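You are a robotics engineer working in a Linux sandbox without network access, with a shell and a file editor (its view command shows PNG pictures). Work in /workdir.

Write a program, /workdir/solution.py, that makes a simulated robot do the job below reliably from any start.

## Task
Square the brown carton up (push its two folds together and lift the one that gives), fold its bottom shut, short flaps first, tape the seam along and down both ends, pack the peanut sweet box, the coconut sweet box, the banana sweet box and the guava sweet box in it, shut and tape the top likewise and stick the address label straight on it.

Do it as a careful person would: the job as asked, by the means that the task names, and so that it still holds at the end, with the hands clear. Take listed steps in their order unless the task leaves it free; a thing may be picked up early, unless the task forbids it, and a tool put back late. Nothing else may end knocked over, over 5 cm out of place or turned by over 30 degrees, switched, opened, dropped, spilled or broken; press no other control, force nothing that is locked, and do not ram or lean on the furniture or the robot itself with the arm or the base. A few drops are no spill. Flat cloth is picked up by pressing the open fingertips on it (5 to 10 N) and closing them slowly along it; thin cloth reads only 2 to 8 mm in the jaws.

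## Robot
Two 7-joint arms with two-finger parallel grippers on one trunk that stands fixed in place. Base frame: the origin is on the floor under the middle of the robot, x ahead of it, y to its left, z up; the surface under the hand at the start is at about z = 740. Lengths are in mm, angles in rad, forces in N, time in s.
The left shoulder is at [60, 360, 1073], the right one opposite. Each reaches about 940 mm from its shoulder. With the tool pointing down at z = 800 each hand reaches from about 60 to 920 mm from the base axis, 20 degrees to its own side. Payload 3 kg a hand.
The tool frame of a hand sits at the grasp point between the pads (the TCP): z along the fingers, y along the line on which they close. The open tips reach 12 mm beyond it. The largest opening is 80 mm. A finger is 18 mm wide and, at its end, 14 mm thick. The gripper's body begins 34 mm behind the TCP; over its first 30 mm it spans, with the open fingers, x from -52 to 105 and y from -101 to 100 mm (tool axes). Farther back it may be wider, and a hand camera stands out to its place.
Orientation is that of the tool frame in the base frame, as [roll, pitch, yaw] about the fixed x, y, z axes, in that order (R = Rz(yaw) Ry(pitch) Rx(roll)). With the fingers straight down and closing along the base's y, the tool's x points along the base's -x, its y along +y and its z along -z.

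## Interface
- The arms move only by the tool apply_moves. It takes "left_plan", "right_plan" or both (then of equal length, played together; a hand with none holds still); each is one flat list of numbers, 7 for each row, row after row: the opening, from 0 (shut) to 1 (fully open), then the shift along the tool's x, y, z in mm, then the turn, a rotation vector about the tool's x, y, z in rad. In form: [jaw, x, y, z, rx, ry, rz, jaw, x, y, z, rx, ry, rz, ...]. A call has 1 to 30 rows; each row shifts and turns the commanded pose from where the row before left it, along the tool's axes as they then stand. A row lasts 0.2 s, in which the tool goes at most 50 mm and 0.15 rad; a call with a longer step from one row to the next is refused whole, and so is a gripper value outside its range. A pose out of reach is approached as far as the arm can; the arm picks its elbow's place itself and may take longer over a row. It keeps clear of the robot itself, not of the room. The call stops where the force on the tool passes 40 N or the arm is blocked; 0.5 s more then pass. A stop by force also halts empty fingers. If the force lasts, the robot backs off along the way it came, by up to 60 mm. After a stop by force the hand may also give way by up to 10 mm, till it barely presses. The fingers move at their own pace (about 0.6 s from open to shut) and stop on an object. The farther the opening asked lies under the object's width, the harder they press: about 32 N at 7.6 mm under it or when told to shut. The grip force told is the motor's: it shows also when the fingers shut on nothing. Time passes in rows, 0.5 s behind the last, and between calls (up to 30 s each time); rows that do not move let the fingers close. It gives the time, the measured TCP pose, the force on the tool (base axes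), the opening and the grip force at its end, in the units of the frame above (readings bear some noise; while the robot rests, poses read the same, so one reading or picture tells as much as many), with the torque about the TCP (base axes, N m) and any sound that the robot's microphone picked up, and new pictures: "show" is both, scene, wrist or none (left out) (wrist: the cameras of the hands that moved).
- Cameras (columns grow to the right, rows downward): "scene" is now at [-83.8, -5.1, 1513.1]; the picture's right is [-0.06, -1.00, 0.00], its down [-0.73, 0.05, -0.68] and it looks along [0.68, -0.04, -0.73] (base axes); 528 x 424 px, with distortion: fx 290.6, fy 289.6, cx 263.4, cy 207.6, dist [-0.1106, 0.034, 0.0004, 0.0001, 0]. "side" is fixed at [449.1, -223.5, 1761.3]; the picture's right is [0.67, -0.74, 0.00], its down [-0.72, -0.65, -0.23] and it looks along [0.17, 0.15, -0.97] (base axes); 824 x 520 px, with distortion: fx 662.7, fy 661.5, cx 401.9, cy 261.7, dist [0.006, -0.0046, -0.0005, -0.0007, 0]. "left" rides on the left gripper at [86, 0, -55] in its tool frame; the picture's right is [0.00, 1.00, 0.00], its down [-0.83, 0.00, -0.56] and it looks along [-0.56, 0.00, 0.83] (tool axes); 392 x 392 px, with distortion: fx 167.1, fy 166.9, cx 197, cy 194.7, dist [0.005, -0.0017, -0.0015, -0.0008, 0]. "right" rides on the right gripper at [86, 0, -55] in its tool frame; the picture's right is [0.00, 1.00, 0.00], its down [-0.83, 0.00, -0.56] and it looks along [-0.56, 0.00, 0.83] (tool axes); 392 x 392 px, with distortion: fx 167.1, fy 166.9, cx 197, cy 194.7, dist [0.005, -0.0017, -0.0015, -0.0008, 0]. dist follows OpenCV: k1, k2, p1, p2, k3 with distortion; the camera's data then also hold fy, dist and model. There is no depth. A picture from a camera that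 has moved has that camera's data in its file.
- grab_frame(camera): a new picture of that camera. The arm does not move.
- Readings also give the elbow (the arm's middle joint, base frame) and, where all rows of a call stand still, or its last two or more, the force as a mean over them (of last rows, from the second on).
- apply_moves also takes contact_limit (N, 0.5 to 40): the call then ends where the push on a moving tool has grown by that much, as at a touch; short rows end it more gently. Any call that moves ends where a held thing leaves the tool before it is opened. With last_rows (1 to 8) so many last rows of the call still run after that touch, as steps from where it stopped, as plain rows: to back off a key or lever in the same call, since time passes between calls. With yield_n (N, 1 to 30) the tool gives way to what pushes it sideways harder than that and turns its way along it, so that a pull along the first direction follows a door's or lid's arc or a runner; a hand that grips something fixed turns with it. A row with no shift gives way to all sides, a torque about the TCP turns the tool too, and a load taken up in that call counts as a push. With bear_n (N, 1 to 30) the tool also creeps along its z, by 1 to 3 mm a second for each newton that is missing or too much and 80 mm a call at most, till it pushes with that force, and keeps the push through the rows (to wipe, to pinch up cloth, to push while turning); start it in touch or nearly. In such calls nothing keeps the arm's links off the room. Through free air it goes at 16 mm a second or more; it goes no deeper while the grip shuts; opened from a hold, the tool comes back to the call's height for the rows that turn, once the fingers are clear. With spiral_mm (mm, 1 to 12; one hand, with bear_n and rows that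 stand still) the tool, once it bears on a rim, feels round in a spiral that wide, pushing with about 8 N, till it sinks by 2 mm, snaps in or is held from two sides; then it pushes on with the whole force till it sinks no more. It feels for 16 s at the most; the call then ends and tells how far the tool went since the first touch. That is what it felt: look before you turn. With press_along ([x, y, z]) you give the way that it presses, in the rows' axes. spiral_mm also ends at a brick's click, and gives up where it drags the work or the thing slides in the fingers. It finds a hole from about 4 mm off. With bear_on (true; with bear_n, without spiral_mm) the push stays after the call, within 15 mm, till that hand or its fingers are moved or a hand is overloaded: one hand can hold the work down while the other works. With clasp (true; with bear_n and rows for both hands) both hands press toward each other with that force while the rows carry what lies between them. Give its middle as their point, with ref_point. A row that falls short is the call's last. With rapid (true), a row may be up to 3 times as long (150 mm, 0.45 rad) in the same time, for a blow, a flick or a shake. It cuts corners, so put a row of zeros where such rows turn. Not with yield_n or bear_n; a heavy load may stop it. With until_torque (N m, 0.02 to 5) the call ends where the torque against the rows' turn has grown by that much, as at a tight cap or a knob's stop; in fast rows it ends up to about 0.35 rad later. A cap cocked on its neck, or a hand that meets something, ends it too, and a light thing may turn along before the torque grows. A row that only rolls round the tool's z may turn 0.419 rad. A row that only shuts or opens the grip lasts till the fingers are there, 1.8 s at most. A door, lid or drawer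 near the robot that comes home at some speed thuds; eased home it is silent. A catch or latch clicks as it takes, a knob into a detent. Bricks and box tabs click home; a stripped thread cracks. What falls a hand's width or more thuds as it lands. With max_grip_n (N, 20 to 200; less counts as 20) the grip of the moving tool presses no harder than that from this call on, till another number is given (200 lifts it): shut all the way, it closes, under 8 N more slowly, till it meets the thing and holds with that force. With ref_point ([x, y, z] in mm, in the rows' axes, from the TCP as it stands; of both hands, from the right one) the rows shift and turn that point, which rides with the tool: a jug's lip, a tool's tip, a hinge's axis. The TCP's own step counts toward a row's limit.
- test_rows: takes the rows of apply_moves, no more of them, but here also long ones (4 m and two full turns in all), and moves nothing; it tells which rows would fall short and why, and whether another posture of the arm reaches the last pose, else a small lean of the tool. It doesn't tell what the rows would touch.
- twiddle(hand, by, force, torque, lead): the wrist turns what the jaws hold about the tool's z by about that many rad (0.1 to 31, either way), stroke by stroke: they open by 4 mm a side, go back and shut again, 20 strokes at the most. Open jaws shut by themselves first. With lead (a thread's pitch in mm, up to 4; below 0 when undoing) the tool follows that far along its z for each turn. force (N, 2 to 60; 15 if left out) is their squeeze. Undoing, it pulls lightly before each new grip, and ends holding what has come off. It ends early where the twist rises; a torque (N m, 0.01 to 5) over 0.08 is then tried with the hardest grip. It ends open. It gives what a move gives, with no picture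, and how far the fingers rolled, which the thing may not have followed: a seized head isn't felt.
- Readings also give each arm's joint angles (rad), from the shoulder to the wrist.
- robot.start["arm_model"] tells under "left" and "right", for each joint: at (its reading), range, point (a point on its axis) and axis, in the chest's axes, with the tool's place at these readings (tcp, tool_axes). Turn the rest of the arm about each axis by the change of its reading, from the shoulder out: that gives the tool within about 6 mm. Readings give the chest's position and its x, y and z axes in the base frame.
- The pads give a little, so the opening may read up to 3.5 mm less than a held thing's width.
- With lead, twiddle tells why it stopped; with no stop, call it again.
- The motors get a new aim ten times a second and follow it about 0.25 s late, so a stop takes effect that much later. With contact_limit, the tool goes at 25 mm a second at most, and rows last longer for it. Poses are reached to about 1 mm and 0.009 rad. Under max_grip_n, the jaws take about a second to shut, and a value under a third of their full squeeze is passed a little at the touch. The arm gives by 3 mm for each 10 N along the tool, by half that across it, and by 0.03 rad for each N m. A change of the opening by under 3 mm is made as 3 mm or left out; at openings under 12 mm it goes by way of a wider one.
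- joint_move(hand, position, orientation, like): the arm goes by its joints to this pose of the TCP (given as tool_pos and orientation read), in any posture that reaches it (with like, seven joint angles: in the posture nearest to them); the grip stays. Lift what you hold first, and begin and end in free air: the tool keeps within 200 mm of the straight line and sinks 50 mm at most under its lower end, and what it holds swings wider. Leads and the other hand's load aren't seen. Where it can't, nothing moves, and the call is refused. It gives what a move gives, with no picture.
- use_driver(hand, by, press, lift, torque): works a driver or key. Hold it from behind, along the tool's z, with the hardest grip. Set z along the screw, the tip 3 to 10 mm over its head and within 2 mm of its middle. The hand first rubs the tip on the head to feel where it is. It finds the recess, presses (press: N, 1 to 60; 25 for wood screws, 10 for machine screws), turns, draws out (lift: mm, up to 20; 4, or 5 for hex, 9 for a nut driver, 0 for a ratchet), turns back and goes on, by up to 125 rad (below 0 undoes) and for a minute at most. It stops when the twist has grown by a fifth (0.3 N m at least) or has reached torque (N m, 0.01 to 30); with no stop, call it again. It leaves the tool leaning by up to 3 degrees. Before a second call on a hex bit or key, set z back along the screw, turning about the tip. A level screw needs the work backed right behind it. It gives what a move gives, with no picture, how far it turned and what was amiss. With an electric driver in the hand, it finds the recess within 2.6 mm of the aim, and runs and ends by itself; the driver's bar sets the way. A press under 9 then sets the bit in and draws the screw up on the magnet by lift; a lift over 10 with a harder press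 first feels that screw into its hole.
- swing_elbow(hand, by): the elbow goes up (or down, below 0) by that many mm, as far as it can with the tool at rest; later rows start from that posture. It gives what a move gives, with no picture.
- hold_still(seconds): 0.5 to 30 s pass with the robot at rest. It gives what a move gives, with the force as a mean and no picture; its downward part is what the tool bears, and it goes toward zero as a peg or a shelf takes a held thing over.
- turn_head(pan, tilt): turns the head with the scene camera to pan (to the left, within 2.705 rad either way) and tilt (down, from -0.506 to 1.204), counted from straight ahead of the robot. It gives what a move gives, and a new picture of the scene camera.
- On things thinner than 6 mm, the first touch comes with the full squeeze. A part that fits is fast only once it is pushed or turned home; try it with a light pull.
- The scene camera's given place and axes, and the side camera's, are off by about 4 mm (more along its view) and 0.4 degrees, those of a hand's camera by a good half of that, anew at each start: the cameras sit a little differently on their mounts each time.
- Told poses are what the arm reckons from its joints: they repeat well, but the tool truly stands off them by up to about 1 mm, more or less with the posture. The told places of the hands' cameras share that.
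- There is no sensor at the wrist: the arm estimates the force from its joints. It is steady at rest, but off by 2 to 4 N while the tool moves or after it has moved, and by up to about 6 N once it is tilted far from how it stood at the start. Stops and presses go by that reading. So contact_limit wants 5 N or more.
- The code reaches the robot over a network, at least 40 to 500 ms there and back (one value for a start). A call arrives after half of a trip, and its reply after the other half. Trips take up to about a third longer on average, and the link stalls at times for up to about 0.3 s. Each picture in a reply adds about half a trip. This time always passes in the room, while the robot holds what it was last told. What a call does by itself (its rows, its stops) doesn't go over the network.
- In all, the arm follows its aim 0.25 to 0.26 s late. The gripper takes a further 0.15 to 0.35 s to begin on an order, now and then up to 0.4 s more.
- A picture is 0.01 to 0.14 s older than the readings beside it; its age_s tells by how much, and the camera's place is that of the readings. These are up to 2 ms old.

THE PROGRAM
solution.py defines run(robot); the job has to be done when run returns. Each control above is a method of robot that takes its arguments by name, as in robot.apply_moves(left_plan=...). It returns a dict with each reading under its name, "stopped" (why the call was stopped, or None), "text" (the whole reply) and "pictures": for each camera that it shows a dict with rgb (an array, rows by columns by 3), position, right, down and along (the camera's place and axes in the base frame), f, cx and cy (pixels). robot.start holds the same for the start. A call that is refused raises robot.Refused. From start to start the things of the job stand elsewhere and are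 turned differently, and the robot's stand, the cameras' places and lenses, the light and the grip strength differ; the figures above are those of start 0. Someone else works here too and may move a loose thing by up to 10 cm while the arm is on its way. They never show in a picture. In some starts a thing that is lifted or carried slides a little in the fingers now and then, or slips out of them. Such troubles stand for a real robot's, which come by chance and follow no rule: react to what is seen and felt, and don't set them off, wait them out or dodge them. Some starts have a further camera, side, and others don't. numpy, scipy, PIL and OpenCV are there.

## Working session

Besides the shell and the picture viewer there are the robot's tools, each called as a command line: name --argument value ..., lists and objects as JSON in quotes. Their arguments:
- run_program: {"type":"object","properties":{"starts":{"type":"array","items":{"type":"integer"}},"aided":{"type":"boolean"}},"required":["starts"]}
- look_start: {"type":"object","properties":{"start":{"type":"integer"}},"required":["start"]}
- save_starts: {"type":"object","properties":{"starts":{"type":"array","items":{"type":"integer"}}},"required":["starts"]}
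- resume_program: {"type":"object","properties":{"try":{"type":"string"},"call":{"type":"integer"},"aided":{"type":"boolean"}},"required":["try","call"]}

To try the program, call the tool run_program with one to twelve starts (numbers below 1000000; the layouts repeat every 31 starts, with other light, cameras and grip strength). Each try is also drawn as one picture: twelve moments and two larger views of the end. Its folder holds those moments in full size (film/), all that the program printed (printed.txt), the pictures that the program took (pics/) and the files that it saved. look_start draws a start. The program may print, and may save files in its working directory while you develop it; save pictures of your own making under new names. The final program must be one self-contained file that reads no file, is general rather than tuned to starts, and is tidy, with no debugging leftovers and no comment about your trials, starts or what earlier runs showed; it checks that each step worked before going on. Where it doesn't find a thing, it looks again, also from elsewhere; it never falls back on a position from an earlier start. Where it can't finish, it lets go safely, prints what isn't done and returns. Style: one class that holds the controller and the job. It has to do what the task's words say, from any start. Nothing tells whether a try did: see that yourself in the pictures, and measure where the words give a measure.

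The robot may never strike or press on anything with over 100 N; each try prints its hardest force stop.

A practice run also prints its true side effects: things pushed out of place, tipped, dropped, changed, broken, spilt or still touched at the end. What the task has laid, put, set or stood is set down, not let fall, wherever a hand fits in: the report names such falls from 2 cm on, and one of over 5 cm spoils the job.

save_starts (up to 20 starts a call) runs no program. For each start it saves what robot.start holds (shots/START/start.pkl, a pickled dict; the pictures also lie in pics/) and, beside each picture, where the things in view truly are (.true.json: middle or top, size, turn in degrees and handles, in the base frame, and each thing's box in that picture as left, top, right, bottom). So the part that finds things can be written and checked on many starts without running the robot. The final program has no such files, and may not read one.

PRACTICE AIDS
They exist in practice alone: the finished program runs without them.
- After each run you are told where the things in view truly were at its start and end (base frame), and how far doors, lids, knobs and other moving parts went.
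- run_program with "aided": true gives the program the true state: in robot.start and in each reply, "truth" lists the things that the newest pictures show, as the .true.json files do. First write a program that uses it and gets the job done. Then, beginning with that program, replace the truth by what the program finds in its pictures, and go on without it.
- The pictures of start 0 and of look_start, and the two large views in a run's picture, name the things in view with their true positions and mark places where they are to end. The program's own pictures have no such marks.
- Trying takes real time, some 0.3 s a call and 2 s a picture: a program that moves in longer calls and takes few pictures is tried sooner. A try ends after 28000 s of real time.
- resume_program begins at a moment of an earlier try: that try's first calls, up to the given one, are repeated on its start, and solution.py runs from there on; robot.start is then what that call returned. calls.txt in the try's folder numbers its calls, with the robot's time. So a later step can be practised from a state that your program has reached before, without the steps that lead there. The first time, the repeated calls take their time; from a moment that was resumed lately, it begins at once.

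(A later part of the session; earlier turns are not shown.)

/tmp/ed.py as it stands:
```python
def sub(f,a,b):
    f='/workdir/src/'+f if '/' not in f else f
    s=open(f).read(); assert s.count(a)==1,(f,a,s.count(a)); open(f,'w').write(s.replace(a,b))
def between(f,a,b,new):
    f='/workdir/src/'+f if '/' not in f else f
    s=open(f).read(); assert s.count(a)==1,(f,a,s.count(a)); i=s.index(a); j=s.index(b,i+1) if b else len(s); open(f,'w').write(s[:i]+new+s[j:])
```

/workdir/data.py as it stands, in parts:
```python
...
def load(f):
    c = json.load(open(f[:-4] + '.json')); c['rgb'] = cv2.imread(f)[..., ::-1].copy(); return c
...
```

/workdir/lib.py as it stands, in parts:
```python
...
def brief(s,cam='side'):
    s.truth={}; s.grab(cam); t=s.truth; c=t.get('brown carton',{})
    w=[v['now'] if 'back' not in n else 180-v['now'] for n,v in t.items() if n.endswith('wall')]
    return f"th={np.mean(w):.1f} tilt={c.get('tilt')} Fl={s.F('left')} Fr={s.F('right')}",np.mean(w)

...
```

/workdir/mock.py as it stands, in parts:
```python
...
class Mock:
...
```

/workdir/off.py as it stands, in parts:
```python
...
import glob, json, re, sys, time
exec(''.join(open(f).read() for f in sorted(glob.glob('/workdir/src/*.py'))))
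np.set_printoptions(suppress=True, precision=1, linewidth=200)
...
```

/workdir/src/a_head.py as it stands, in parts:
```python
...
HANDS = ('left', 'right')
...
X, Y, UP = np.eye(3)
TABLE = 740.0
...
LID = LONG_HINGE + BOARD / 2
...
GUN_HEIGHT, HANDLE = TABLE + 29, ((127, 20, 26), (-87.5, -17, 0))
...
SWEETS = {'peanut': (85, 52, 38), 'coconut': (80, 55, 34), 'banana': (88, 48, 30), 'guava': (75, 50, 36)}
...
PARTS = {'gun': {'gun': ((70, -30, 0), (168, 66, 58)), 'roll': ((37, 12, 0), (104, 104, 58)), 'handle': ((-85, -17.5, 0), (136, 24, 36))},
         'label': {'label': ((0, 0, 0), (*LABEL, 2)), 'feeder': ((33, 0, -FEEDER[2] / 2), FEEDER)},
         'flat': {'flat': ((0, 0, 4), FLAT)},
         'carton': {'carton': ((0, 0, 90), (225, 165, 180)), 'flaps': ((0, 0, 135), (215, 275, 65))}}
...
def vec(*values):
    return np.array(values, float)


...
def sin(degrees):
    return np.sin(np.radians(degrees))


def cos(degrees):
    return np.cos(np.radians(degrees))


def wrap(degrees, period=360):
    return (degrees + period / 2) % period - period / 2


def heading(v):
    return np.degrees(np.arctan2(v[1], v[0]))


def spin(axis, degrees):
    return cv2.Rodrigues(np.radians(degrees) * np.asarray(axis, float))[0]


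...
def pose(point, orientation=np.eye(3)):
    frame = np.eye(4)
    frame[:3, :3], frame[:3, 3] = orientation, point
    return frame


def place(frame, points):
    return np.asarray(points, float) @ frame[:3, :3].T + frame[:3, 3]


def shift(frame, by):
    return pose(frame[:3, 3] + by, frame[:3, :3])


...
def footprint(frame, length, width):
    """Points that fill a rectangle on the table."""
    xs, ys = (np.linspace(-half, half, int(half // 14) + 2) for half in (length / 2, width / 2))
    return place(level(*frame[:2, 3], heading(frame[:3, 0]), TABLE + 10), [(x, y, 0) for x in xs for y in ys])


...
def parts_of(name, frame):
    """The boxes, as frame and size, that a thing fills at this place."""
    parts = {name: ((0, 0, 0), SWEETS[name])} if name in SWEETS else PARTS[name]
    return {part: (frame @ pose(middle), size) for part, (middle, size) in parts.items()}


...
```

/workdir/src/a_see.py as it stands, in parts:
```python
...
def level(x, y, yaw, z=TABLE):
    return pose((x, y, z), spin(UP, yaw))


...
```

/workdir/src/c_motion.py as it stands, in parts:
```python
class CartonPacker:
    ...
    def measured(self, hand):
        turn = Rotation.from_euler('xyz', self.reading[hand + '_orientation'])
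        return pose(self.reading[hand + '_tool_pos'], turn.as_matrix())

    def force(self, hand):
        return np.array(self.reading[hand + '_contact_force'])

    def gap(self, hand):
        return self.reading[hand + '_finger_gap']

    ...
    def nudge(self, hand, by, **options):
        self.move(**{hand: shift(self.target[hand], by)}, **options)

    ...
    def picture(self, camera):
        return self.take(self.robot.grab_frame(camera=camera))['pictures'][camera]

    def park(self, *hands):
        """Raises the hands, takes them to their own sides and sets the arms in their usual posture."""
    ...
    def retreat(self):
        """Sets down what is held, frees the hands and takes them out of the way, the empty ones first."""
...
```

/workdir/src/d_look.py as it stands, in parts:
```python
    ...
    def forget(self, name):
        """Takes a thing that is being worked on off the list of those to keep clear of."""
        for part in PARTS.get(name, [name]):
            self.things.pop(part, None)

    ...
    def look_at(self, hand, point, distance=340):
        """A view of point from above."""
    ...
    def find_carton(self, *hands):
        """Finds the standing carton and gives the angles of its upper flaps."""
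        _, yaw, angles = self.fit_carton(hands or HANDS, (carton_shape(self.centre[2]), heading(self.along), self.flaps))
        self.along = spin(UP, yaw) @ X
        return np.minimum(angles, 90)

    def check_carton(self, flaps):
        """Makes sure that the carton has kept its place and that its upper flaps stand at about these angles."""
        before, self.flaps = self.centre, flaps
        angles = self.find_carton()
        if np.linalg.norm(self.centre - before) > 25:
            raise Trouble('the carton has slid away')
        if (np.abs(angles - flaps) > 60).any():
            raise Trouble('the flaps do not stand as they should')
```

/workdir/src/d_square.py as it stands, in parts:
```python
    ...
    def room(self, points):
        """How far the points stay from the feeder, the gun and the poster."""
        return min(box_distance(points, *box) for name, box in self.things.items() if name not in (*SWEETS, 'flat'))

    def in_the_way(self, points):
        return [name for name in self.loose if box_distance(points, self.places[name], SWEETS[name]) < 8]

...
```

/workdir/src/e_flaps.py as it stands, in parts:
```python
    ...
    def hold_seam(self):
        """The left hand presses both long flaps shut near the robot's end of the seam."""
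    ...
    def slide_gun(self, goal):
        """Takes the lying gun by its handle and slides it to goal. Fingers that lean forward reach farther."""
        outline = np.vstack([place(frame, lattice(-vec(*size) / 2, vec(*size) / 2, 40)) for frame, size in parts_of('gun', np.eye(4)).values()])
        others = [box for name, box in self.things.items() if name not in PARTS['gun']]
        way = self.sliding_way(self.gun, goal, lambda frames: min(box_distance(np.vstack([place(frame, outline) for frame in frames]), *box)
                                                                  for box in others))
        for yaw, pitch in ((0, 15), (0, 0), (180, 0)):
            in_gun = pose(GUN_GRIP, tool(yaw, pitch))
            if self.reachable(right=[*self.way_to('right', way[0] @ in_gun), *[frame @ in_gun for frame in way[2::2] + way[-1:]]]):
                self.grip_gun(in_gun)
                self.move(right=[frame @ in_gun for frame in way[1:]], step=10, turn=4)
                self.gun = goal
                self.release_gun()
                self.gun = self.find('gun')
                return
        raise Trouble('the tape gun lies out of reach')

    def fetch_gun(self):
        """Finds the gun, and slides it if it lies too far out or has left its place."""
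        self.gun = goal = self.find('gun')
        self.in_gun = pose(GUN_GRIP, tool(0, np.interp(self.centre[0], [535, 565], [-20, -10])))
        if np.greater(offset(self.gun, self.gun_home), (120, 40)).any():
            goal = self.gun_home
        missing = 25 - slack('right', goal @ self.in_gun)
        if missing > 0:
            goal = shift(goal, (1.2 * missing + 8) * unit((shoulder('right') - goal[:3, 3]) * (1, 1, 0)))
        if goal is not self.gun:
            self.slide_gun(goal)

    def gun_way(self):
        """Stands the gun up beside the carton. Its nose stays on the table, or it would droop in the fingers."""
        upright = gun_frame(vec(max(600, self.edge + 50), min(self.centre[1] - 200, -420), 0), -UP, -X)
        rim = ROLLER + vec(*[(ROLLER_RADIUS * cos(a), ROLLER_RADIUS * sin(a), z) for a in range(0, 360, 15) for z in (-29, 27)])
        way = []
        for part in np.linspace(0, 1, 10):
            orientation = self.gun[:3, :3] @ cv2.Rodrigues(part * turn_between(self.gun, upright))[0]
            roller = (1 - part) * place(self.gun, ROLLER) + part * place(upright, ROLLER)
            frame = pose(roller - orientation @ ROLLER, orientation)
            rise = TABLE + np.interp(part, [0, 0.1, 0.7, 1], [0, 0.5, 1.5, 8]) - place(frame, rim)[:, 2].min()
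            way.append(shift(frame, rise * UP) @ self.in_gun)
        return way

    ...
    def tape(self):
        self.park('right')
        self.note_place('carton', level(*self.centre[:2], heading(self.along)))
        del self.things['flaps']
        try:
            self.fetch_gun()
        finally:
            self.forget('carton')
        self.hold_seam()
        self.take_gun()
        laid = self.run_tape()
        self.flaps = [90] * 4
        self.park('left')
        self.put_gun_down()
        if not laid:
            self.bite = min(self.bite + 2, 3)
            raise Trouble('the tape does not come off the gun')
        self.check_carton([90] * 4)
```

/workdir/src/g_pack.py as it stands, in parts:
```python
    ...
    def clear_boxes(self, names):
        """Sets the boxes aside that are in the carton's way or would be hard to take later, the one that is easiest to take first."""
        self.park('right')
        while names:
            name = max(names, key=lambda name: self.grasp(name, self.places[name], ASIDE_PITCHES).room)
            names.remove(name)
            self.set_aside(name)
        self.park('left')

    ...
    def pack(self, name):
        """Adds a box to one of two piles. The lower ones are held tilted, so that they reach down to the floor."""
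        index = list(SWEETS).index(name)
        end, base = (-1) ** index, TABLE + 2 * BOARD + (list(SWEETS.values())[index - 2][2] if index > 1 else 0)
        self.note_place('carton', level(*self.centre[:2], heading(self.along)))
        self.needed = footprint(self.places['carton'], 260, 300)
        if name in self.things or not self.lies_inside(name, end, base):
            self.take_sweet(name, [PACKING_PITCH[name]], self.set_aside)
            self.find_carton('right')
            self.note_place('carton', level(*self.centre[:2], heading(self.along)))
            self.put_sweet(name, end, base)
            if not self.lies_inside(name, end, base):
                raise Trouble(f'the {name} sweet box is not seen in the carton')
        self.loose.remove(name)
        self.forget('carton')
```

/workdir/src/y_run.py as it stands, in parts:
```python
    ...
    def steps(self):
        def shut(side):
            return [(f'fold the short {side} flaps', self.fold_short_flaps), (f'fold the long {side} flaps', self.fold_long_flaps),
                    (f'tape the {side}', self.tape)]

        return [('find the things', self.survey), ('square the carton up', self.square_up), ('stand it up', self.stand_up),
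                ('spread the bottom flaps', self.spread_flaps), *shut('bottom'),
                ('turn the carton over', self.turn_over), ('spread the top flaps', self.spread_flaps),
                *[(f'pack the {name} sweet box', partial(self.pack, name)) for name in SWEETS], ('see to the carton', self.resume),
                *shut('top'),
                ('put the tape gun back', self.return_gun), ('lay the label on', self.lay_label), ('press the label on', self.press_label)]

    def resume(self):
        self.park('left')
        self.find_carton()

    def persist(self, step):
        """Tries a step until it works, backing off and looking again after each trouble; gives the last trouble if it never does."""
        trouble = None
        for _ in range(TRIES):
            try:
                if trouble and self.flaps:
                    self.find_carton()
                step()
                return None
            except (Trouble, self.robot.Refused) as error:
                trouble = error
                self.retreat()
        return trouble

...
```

```bash
cd /workdir; cat > /tmp/rw3.py <<'EOF'
exec(open('/tmp/ed.py').read())
sub('y_run.py', ", ('see to the carton', self.resume),\n                *shut('top'),", ", *shut('top'),")
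between('y_run.py', "    def resume", "    def persist", "")
sub('g_pack.py', '''        self.loose.remove(name)
        self.forget('carton')
''', '''        self.forget('carton')
        if self.loose == [name]:
            self.park('left')
            self.find_carton()
        self.loose.remove(name)
''')
between('e_flaps.py', "        self.park('right')\n        self.note_place('carton'", "        self.hold_seam()\n", "        self.fetch_gun()\n")
sub('e_flaps.py', "        others = [box for name, box in self.things.items() if name not in PARTS['gun']]\n",
 "        others = [self.carton_parts()['carton'], *[box for name, box in self.things.items() if name not in PARTS['gun']]]\n")
sub('e_flaps.py', "            self.slide_gun(goal)\n\n    def gun_way", "            self.slide_gun(goal)\n            self.find_carton()\n        self.park('right')\n\n    def gun_way")
sub('e_flaps.py', "min(self.centre[1] - 200, -420)", "min(self.centre[1] - 230, -470)")
sub('d_look.py', "    def check_carton", '''    def carton_parts(self):
        return parts_of('carton', level(*self.centre[:2], heading(self.along)))

    def check_carton''')
sub('g_pack.py', '''        self.note_place('carton', level(*self.centre[:2], heading(self.along)))
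        self.needed = footprint(self.places['carton'], 260, 300)
''', '''        self.things.update(self.carton_parts())
        self.needed = footprint(self.things['carton'][0], 260, 300)
''')
sub('g_pack.py', "            self.note_place('carton', level(*self.centre[:2], heading(self.along)))\n", "            self.things.update(self.carton_parts())\n")
EOF
python3 /tmp/rw3.py
cat > dev.py <<'EOF'

import pickle, os, base64, sys, builtins
np.set_printoptions(suppress=True, precision=1, linewidth=220)
CK = None
LAST = {}
NOW = SimpleNamespace(s=None, step='', brief=[], fit=None)
def log(*a, **k):
    with open('out.txt', 'a') as f: builtins.print(*a, **k, file=f)
def print(*a): log(*a); builtins.print(*a)
def where(skip=('move', 'nudge', 'grip', 'both', 'roll', '_move', '__init__', '_fit', '<listcomp>', 'fold')):
    f = sys._getframe(1); out = []
    while f and len(out) < 2:
        if f.f_code.co_name not in skip: out.append(f'{f.f_code.co_name}:{f.f_lineno}')
        f = f.f_back
    return '<'.join(out)
class Trouble(Exception):
    def __init__(e, text):
        super().__init__(text); s = NOW.s
        short = text.replace('; the commanded pose is now the measured one', '').replace('(the readings are from after the stop)', '').replace('\n', ' ')
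        log('TROUBLE', s.robot.n, where(), short)
        for h in HANDS: log('   ', h, s.measured(h)[:3, 3], s.reading[h + '_joint angles'])
        NOW.brief.append(f'[{NOW.step} #{s.robot.n} {where().split("<")[0]} {short[:75]}]')
        s.checkpoint(f'trouble{len(NOW.brief)}')
class Count:
    def __init__(s, r, n): s._r, s.n, s.start, s.Refused = r, n, r.start, r.Refused
    def __getattr__(s, k):
        f = getattr(s._r, k)
        def g(**kw):
            s.n += 1
            try: return f(**kw)
            except s.Refused as e:
                log('REFUSED', k, e); NOW.brief.append(f'[{NOW.step} refused {k} {str(e)[:60]}]'); raise
        return g
_plain_fit = fit
def _fit(views, names, shape, starts, steps, margin=35):
    found, match = _plain_fit(views, names, shape, starts, steps, margin); NOW.fit = found, match
    w = where()
    if w.startswith('confirm'): log(f'  #{NOW.s.robot.n} {w} {names[0]} {found - starts[0]} {match:.2f}')
    elif not w.startswith(('calibrate', 'recognise')): log(f'  #{NOW.s.robot.n} {w} {names[0]} {found} {match:.2f}')
    return found, match
fit = _fit
class Dev(CartonPacker):
    truth = {}
    def carton_views(s, hands):
        s.truth = {}
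        return super().carton_views(hands)
    def move(s, left=None, right=None, **k):
        n = len(s.all_heard)
        try: super().move(left, right, **k)
        finally:
            hs = [h for h, w in zip(HANDS, (left, right)) if w is not None]
            with open('moves.txt', 'a') as f:
                f.write(f"{s.robot.n} t={s.reading['t']:.0f} {where()} " + ' '.join(f"{h[0]}{np.int32(s.measured(h)[:3, 3])} F{s.force(h)} g{s.gap(h)}" for h in hs) + ' ' + ' '.join(s.all_heard[n:]) + '\n')
    all_heard = []
    def take(s, o):
        t = o.get('truth')
        if o.get('heard'): s.all_heard += [w.strip() for w in str(o['heard']).split(',')]
        if t:
            s.truth = dict(s.truth)
            for k in (t['things'] if isinstance(t, dict) else t):
                s.truth[k['name']] = k; n = k['name']
                if 'centre' in k and (n.endswith('box') or n in ('red tape gun', 'label feeder', 'brown carton')):
                    c = np.array(k['centre']); old = LAST.setdefault(n, (c, 0)); LAST[n] = (c, o.get('t'))
                    if np.linalg.norm(c - old[0]) > 12 and c[2] < 800: log(f"  MOVED {n} {old[0]}@{old[1]} -> {c}@{o.get('t')} yaw {k['yaw']} tilt {k.get('tilt')}")
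        with open('log.txt', 'a') as f:
            f.write(f"{s.robot.n} t={o.get('t')} " + ' | '.join(f"{h[0]} {o.get(h + '_tool_pos')} F{o.get(h + '_contact_force')} g{o.get(h + '_finger_gap')} q{o.get(h + '_joint angles')}" for h in HANDS) + f" {o.get('heard') or ''} {o.get('stopped') or ''}\n")
        return super().take(o)
    def true_carton(s):
        t = {n[13:]: v for n, v in s.truth.items() if n.startswith('brown carton')}
        w = [v['now'] if 'back' not in n else 180 - v['now'] for n, v in t.items() if n.endswith('wall')]
        th = np.mean(w) if w else 90; e = vec(cos(th), 0, sin(th)); n = vec(-sin(th), 0, cos(th))
        mid = {'front': vec(0, 0, -1.75), 'back': 150 * e + vec(0, 0, 1.75), 'left': vec(-105, 0, 0) + 75 * e + 1.75 * n, 'right': vec(105, 0, 0) + 75 * e - 1.75 * n}
        A = []; B = []
        for k, v in t.items():
            p = k.split()
            if k == '': A.append(mid['front']); B.append(v['centre'])
            elif p[-1] == 'wall': A.append(mid[p[0]]); B.append(v['centre'])
            elif p[-1] == 'flap': A.append(mid[p[0]] + vec(0, (51 if p[0] in ('front', 'back') else 47) * (1 if p[1] == 'top' else -1), 0)); B.append(v['pivot'])
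        if len(A) < 3: return None, th, ''
        A = np.array(A) - 75 * e; B = np.array(B, float)
        R = Rotation.align_vectors(B - B.mean(0), A - A.mean(0))[0].as_matrix(); c = B.mean(0) - R @ A.mean(0)
        sh = lambda n: ''.join(w[0] if w not in ('back', 'bottom') else {'back': 'k', 'bottom': 'B'}[w] for w in n.split()[:2])
        return pose(c, np.c_[R[:, 0], -R[:, 2], R[:, 1]]), th, ' '.join(f"{sh(n)}={v['now']:.0f}" for n, v in sorted(t.items()) if n.endswith('flap'))
    def fit_carton(s, *a):
        r = super().fit_carton(*a)
        K, th, fl = s.true_carton() if s.truth else (None, 0, '')
        if K is not None: log(f'      err {s.centre - K[:3, 3]} {wrap(r[1] - heading(K[:3, 0]), 180):.1f} th={th:.0f} {fl}')
        return r
    def recognise(s, name, views, *a):
        ok = super().recognise(name, views, *a)
        t = s.truth.get({'gun': 'red tape gun', 'label': 'address label'}.get(name, name + ' sweet box')); f = s.places.get(name, np.eye(4))
        log(f'  #{s.robot.n} see', name, ok, '%.2f' % NOW.fit[1], f[:2, 3], '%.1f' % heading(f[:3, 0]), 'err %s %.1f' % (f[:2, 3] - t['centre'][:2], wrap(heading(f[:3, 0]) - t['yaw'], 90)) if t else '')
        return ok
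    def choose_spots(s):
        super().choose_spots(); log('spots', s.flat_spot[:2, 3], vec(*s.spot), 'edge', s.edge, s.in_the_way(s.reserved))
    def gun_note(s, tag):
        s.truth = {}; s.picture('right'); t = s.truth.get('red tape gun')
        if not t: return
        G = np.linalg.inv(s.measured('right') @ np.linalg.inv(s.in_gun)); c, h = place(G, t['centre']), place(G, t['handles'][0])
        log(f'  #{s.robot.n} gun', tag, 'in_gun', s.in_gun[:3, 3], 'centre', c, 'handle', h, 'droop %.1f' % np.degrees(np.arctan2(h[2] - c[2], c[0] - h[0])), s.reading['right_grip_force'])
    def take_gun(s):
        super().take_gun()
        if AIDED: s.gun_note('up')
    def run_tape(s):
        n = len(s.all_heard); ok = super().run_tape(); log('  tape', ok, ''.join(w[0] for w in s.all_heard[n:]))
        if AIDED: s.gun_note('after')
        return ok
    def lies_inside(s, *a):
        s.truth = {}; ok = super().lies_inside(*a)
        if s.truth: log('   ', [(n[:3], np.round(np.array(t['centre']) - s.centre * [1, 1, 0]).tolist(), t['yaw'], t.get('tilt')) for n, t in s.truth.items() if 'sweet' in n and np.linalg.norm(np.array(t['centre']) - s.centre) < 150])
        return ok
    def checkpoint(s, name):
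        d = {k: v for k, v in s.__dict__.items() if k not in ('robot', 'reading', 'ck', 'truth', 'put_down', 'all_heard')}
        s.ck[name] = pickle.loads(pickle.dumps((s.robot.n, d)))
        pickle.dump(s.ck, open('ck.pkl', 'wb'))
    def named_steps(s):
        names = [getattr(f, '__name__', None) or f.args[0] for _, f in s.steps()]
        return [(n + '2' * (n in names[:i]), f) for i, (n, (_, f)) in enumerate(zip(names, s.steps()))]
    def play(s, steps):
        for name, step in steps:
            NOW.step = name; s.checkpoint(name)
            log('STEP', name, 'call', s.robot.n, 't', round(s.reading['t']))
            if s.persist(step): return print(*NOW.brief[-7:], 'FAILED', name)
        s.checkpoint('end'); print(*NOW.brief[-7:], 'DONE')
def boot(robot):
    global AIDED
    n, d = pickle.loads(base64.b64decode(CK)) if CK else (0, {})
    s = Dev(Count(robot, n)); s.__dict__.update(d); s.ck = {}; NOW.s = s; AIDED = 'truth' in robot.start
    return s
EOF
: > aid.py
cat > exp/full.py <<'EOF'

def run(robot):
    s = boot(robot); todo = s.named_steps(); names = [n for n, _ in todo]
    if RESUME_TROUBLE():
        s.retreat()
        if s.flaps: s.find_carton()
    s.play(todo[names.index(FROM) if FROM else 0:names.index(UNTIL) + 1 if UNTIL else None])
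def RESUME_TROUBLE(): return CKNAME.startswith('trouble')
EOF
python3 - <<'EOF'
s=open('/workdir/mk').read()
s=s.replace("    if len(sys.argv) > 2:\n","    src += 'CKNAME = %r\\n' % (sys.argv[3] if len(sys.argv) > 3 else '')\n    if len(sys.argv) > 2:\n")
open('/workdir/mk','w').write(s)
EOF
cat > sim.py <<'EOF'
"""kinematic dry runs of src/*.py with truth for perception: exec(open('sim.py').read())"""
import glob, pickle, sys, time, builtins, re
SRC = ''.join(open(f).read() for f in sorted(glob.glob('/workdir/src/*.py')))
SRC = re.sub(r"raise Trouble\(f?'the (folds are not|carton does not open|flap is not|flaps are not|handle of|carton is not between|label is not between|\{name\} sweet box is not between|tape does not).*", 'pass', SRC)
exec(SRC)
np.set_printoptions(suppress=True, precision=1, linewidth=200)
from mock import Mock
import kin
LAY = pickle.load(open('/workdir/layouts.pkl', 'rb'))
say = builtins.print
def print(*a): pass
class Sim(CartonPacker):
    def __init__(s, lay=None, verbose=False):
        super().__init__(Mock(verbose=verbose)); s.true = {}; s.lay = lay
        if lay:
            s.true = {n: level(*lay[n], TABLE + SWEETS[n][2] / 2) for n in SWEETS}
            s.true.update(flat=level(*lay['flat']), gun=level(*lay['gun'], GUN_HEIGHT), label=level(*lay['label'], TABLE + 75))
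    def calibrate(s, *a): pass
    confirm = follow_gun = calibrate
    def press(s, hand, force, reach, spare=()): s.nudge(hand, -8 * UP, spare=spare); return s.target[hand][2, 3]
    def lies_inside(s, name, end, base): s.look_at('left', vec(*(s.centre + end * 45 * s.along)[:2], base), 300); return True
    def find_stuck_label(s): s.look_at('left', s.centre + LID * UP, 260); return level(*s.centre[:2] + (-3, 38), 0, s.centre[2] + LID)
    def view(s, cam): return SimpleNamespace(matrix=np.zeros((3, 4)), seen=np.zeros((9, 9), np.uint8))
    def find_surroundings(s, view):
        s.edge, s.left_edge = s.lay['edge'], max(s.lay['left'], max(s.lay[n][1] for n in SWEETS) + 50)
        board = pose((s.lay['poster'] - 96 - 25, -280, TABLE), spin(Y, 24))
        s.things['poster'] = (shift(board, board[:3, :3] @ (40, 0, 150)), (80, 680, 310))
    def recognise(s, name, views, *a): s.note_place(name, s.true[name]); return True
    def fit_carton(s, hands, *guesses):
        s.carton_views(hands); k = int(len(guesses) > 1 and np.allclose(s.along, X)); return k, guesses[k][1], np.array(guesses[k][2])
    def drag(s, way, *a): super().drag(way, *a); s.true['flat'] = way[-1]
    def note_place(s, name, frame):
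        super().note_place(name, frame); s.true[name] = frame
    def tried(s, step):
        n = len(s.robot.bad)
        try: step()
        except Trouble as e:
            import traceback; return f'FAIL: {e} ' + '<'.join(f'{f.name}:{f.lineno}' for f in traceback.extract_tb(e.__traceback__)[-2:-1])
        bad = s.robot.bad[n:]
        return ' '.join(sorted({f'{h[0]}:{f}:{w:.2f}' for h, f, w in bad if w == max(b[2] for b in bad if b[:2] == (h, f)) and w > .02}))
EOF
cat > m4.py <<'EOF'
import os; os.chdir('/workdir'); import sys; sys.path.insert(0,'.')
exec(open('sim.py').read())
for n in map(int,sys.argv[2:]) if len(sys.argv)>2 else range(31):
    s=Sim(LAY[n]); out=[]; t=time.time(); moved=[]
    sa=s.set_aside; s.set_aside=lambda a:(moved.append(a[:2]),sa(a))
    fs=s.free_sweet; s.free_sweet=lambda a:(moved.append('~'+a[:2]),fs(a))
    sg=s.slide_gun; s.slide_gun=lambda a:(moved.append('gun'),sg(a))
    for words, st in s.steps()[:int(sys.argv[1])]:
        r=s.tried(st); name=getattr(st,'__name__','pack')
        if name=='stand_up' and not r.startswith('FAIL'):
            s.robot=type(s.robot)(verbose=False); s.take(s.robot.start); s.target={h:s.measured(h) for h in HANDS}; s.carton_views(HANDS); continue
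        if name=='survey': info=f"{s.flat_spot[:2,3]} {vec(*s.spot)} room {s.room(s.reserved):.0f}"
        if r: out.append(name[:10]+'> '+r)
        if r.startswith('FAIL'): break
    say(n,info,moved,out,'%.0fs'%(time.time()-t))
EOF
timeout 500 python3 m4.py 20 1 24 2>&1 | tail -20 | cut -c1-900
```

```text
1 [ 635. -240.] [ 615. -135.] room 22 ['co', 'pe', 'ba'] [] 10s
24 [ 440. -120.] [ 505. -180.] room 21 ['pe', 'ba'] ['square_up> l:look_at:0.06 l:nudge:0.16 l:set_down:0.23 r:look_at:0.20'] 10s
```

```bash
cd /workdir; cat > simall.sh <<'EOF'
#!/bin/bash
(python3 m4.py $1 $(seq 0 2 30) > /tmp/a.txt 2>&1 &  python3 m4.py $1 $(seq 1 2 29) > /tmp/b.txt 2>&1; wait); grep -hv "^ *IK" /tmp/a.txt /tmp/b.txt | sort -n | sed -E "s/'//g; s/ ?[lr]:look_at:[0-9.]+//g; s/[a-z_]+>(, |\])//g" | cut -c1-220
EOF
./simall.sh 20; ./mk exp/full.py
```

```text
0 [ 566. -280.] [ 571. -195.] room 48 [ba, gu, ~gu] [] 10s
1 [ 635. -240.] [ 615. -135.] room 22 [co, pe, ba] [] 9s
2 [ 604. -240.] [ 609. -150.] room 22 [pe, ba] [] 9s
3 [ 612. -300.] [ 587. -180.] room 57 [pe, ba] [] 10s
4 [ 587. -160.] [ 567. -195.] room 23 [ba, gu] [] 9s
5 [ 531. -360.] [ 531. -240.] room 12 [pe] [] 8s
6 [ 643. -220.] [ 643. -120.] room 28 [pe, co, ba, gu] [lay_label> l:grip:0.07 l:nudge:0.07 l:take_label:0.13] 11s
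7 [ 581. -280.] [ 565. -195.] room 23 [pe] [] 7s
8 [ 610. -300.] [ 615. -135.] room 55 [co, pe, gu, ~gu, ba, ~ba] [] 10s
9 [ 639. -200.] [ 639. -105.] room 20 [pe, ba, gun, gun] [] 9s
10 [ 583. -120.] [ 565. -195.] room 26 [pe] [] 7s
11 [ 612. -180.] [ 567. -195.] room 26 [gu] [] 7s
12 [ 612. -240.] [ 567. -195.] room 23 [ba] [lay_label> l:grip:0.02 l:nudge:0.08 l:take_label:0.15] 8s
13 [ 602. -300.] [ 557. -210.] room 34 [pe, gu, ~gu, gun, gun] [] 12s
14 [ 635. -280.] [ 615. -150.] room 39 [pe, co, ba] [] 9s
15 [ 581. -340.] [ 531. -225.] room 56 [pe, ba, ~ba] [] 10s
16 [ 587. -320.] [ 567. -195.] room 26 [pe, ba] [lay_label> l:grip:0.08 l:take_label:0.08] 8s
17 [ 658. -260.] [ 613. -150.] room 39 [ba, pe] [] 8s
18 [ 606. -300.] [ 596. -165.] room 50 [ba, co, pe, ~pe] [] 12s
19 [ 635. -280.] [ 600. -165.] room 23 [pe, ba, ~ba] [] 13s
20 [ 612. -300.] [ 567. -195.] room 24 [ba, pe, ~pe] [] 10s
21 [ 566. -280.] [ 535. -225.] room 20 [pe, ba] [] 9s
22 [ 581. -200.] [ 565. -195.] room 18 [pe, gu, ~gu] [] 11s
23 [ 656. -260.] [ 611. -150.] room 31 [pe] [] 7s
24 [ 440. -120.] [ 505. -180.] room 21 [pe, ba] [square_up> l:nudge:0.16 l:set_down:0.23] 10s
25 [ 585. -240.] [ 565. -195.] room 36 [pe] [square_up> l:take_sweet:0.12] 7s
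26 [ 440. -260.] [ 505. -255.] room 16 [pe, ba] [] 9s
27 [ 662. -260.] [ 602. -150.] room 51 [pe, ba, gu] [] 9s
28 [ 633. -120.] [ 613. -150.] room 22 [pe] [lay_label> l:nudge:0.02 l:take_label:0.09] 7s
29 [ 635. -200.] [ 635. -120.] room 56 [ba, pe] [] 8s
30 [ 508. -280.] [ 550. -210.] room 21 [pe, ~pe, ba, ~ba] [lay_label> l:grip:0.22 l:lay_label:0.36 l:nudge:0.28 l:take_label:0.32, press_labe> l:park:1.62] 11s
```

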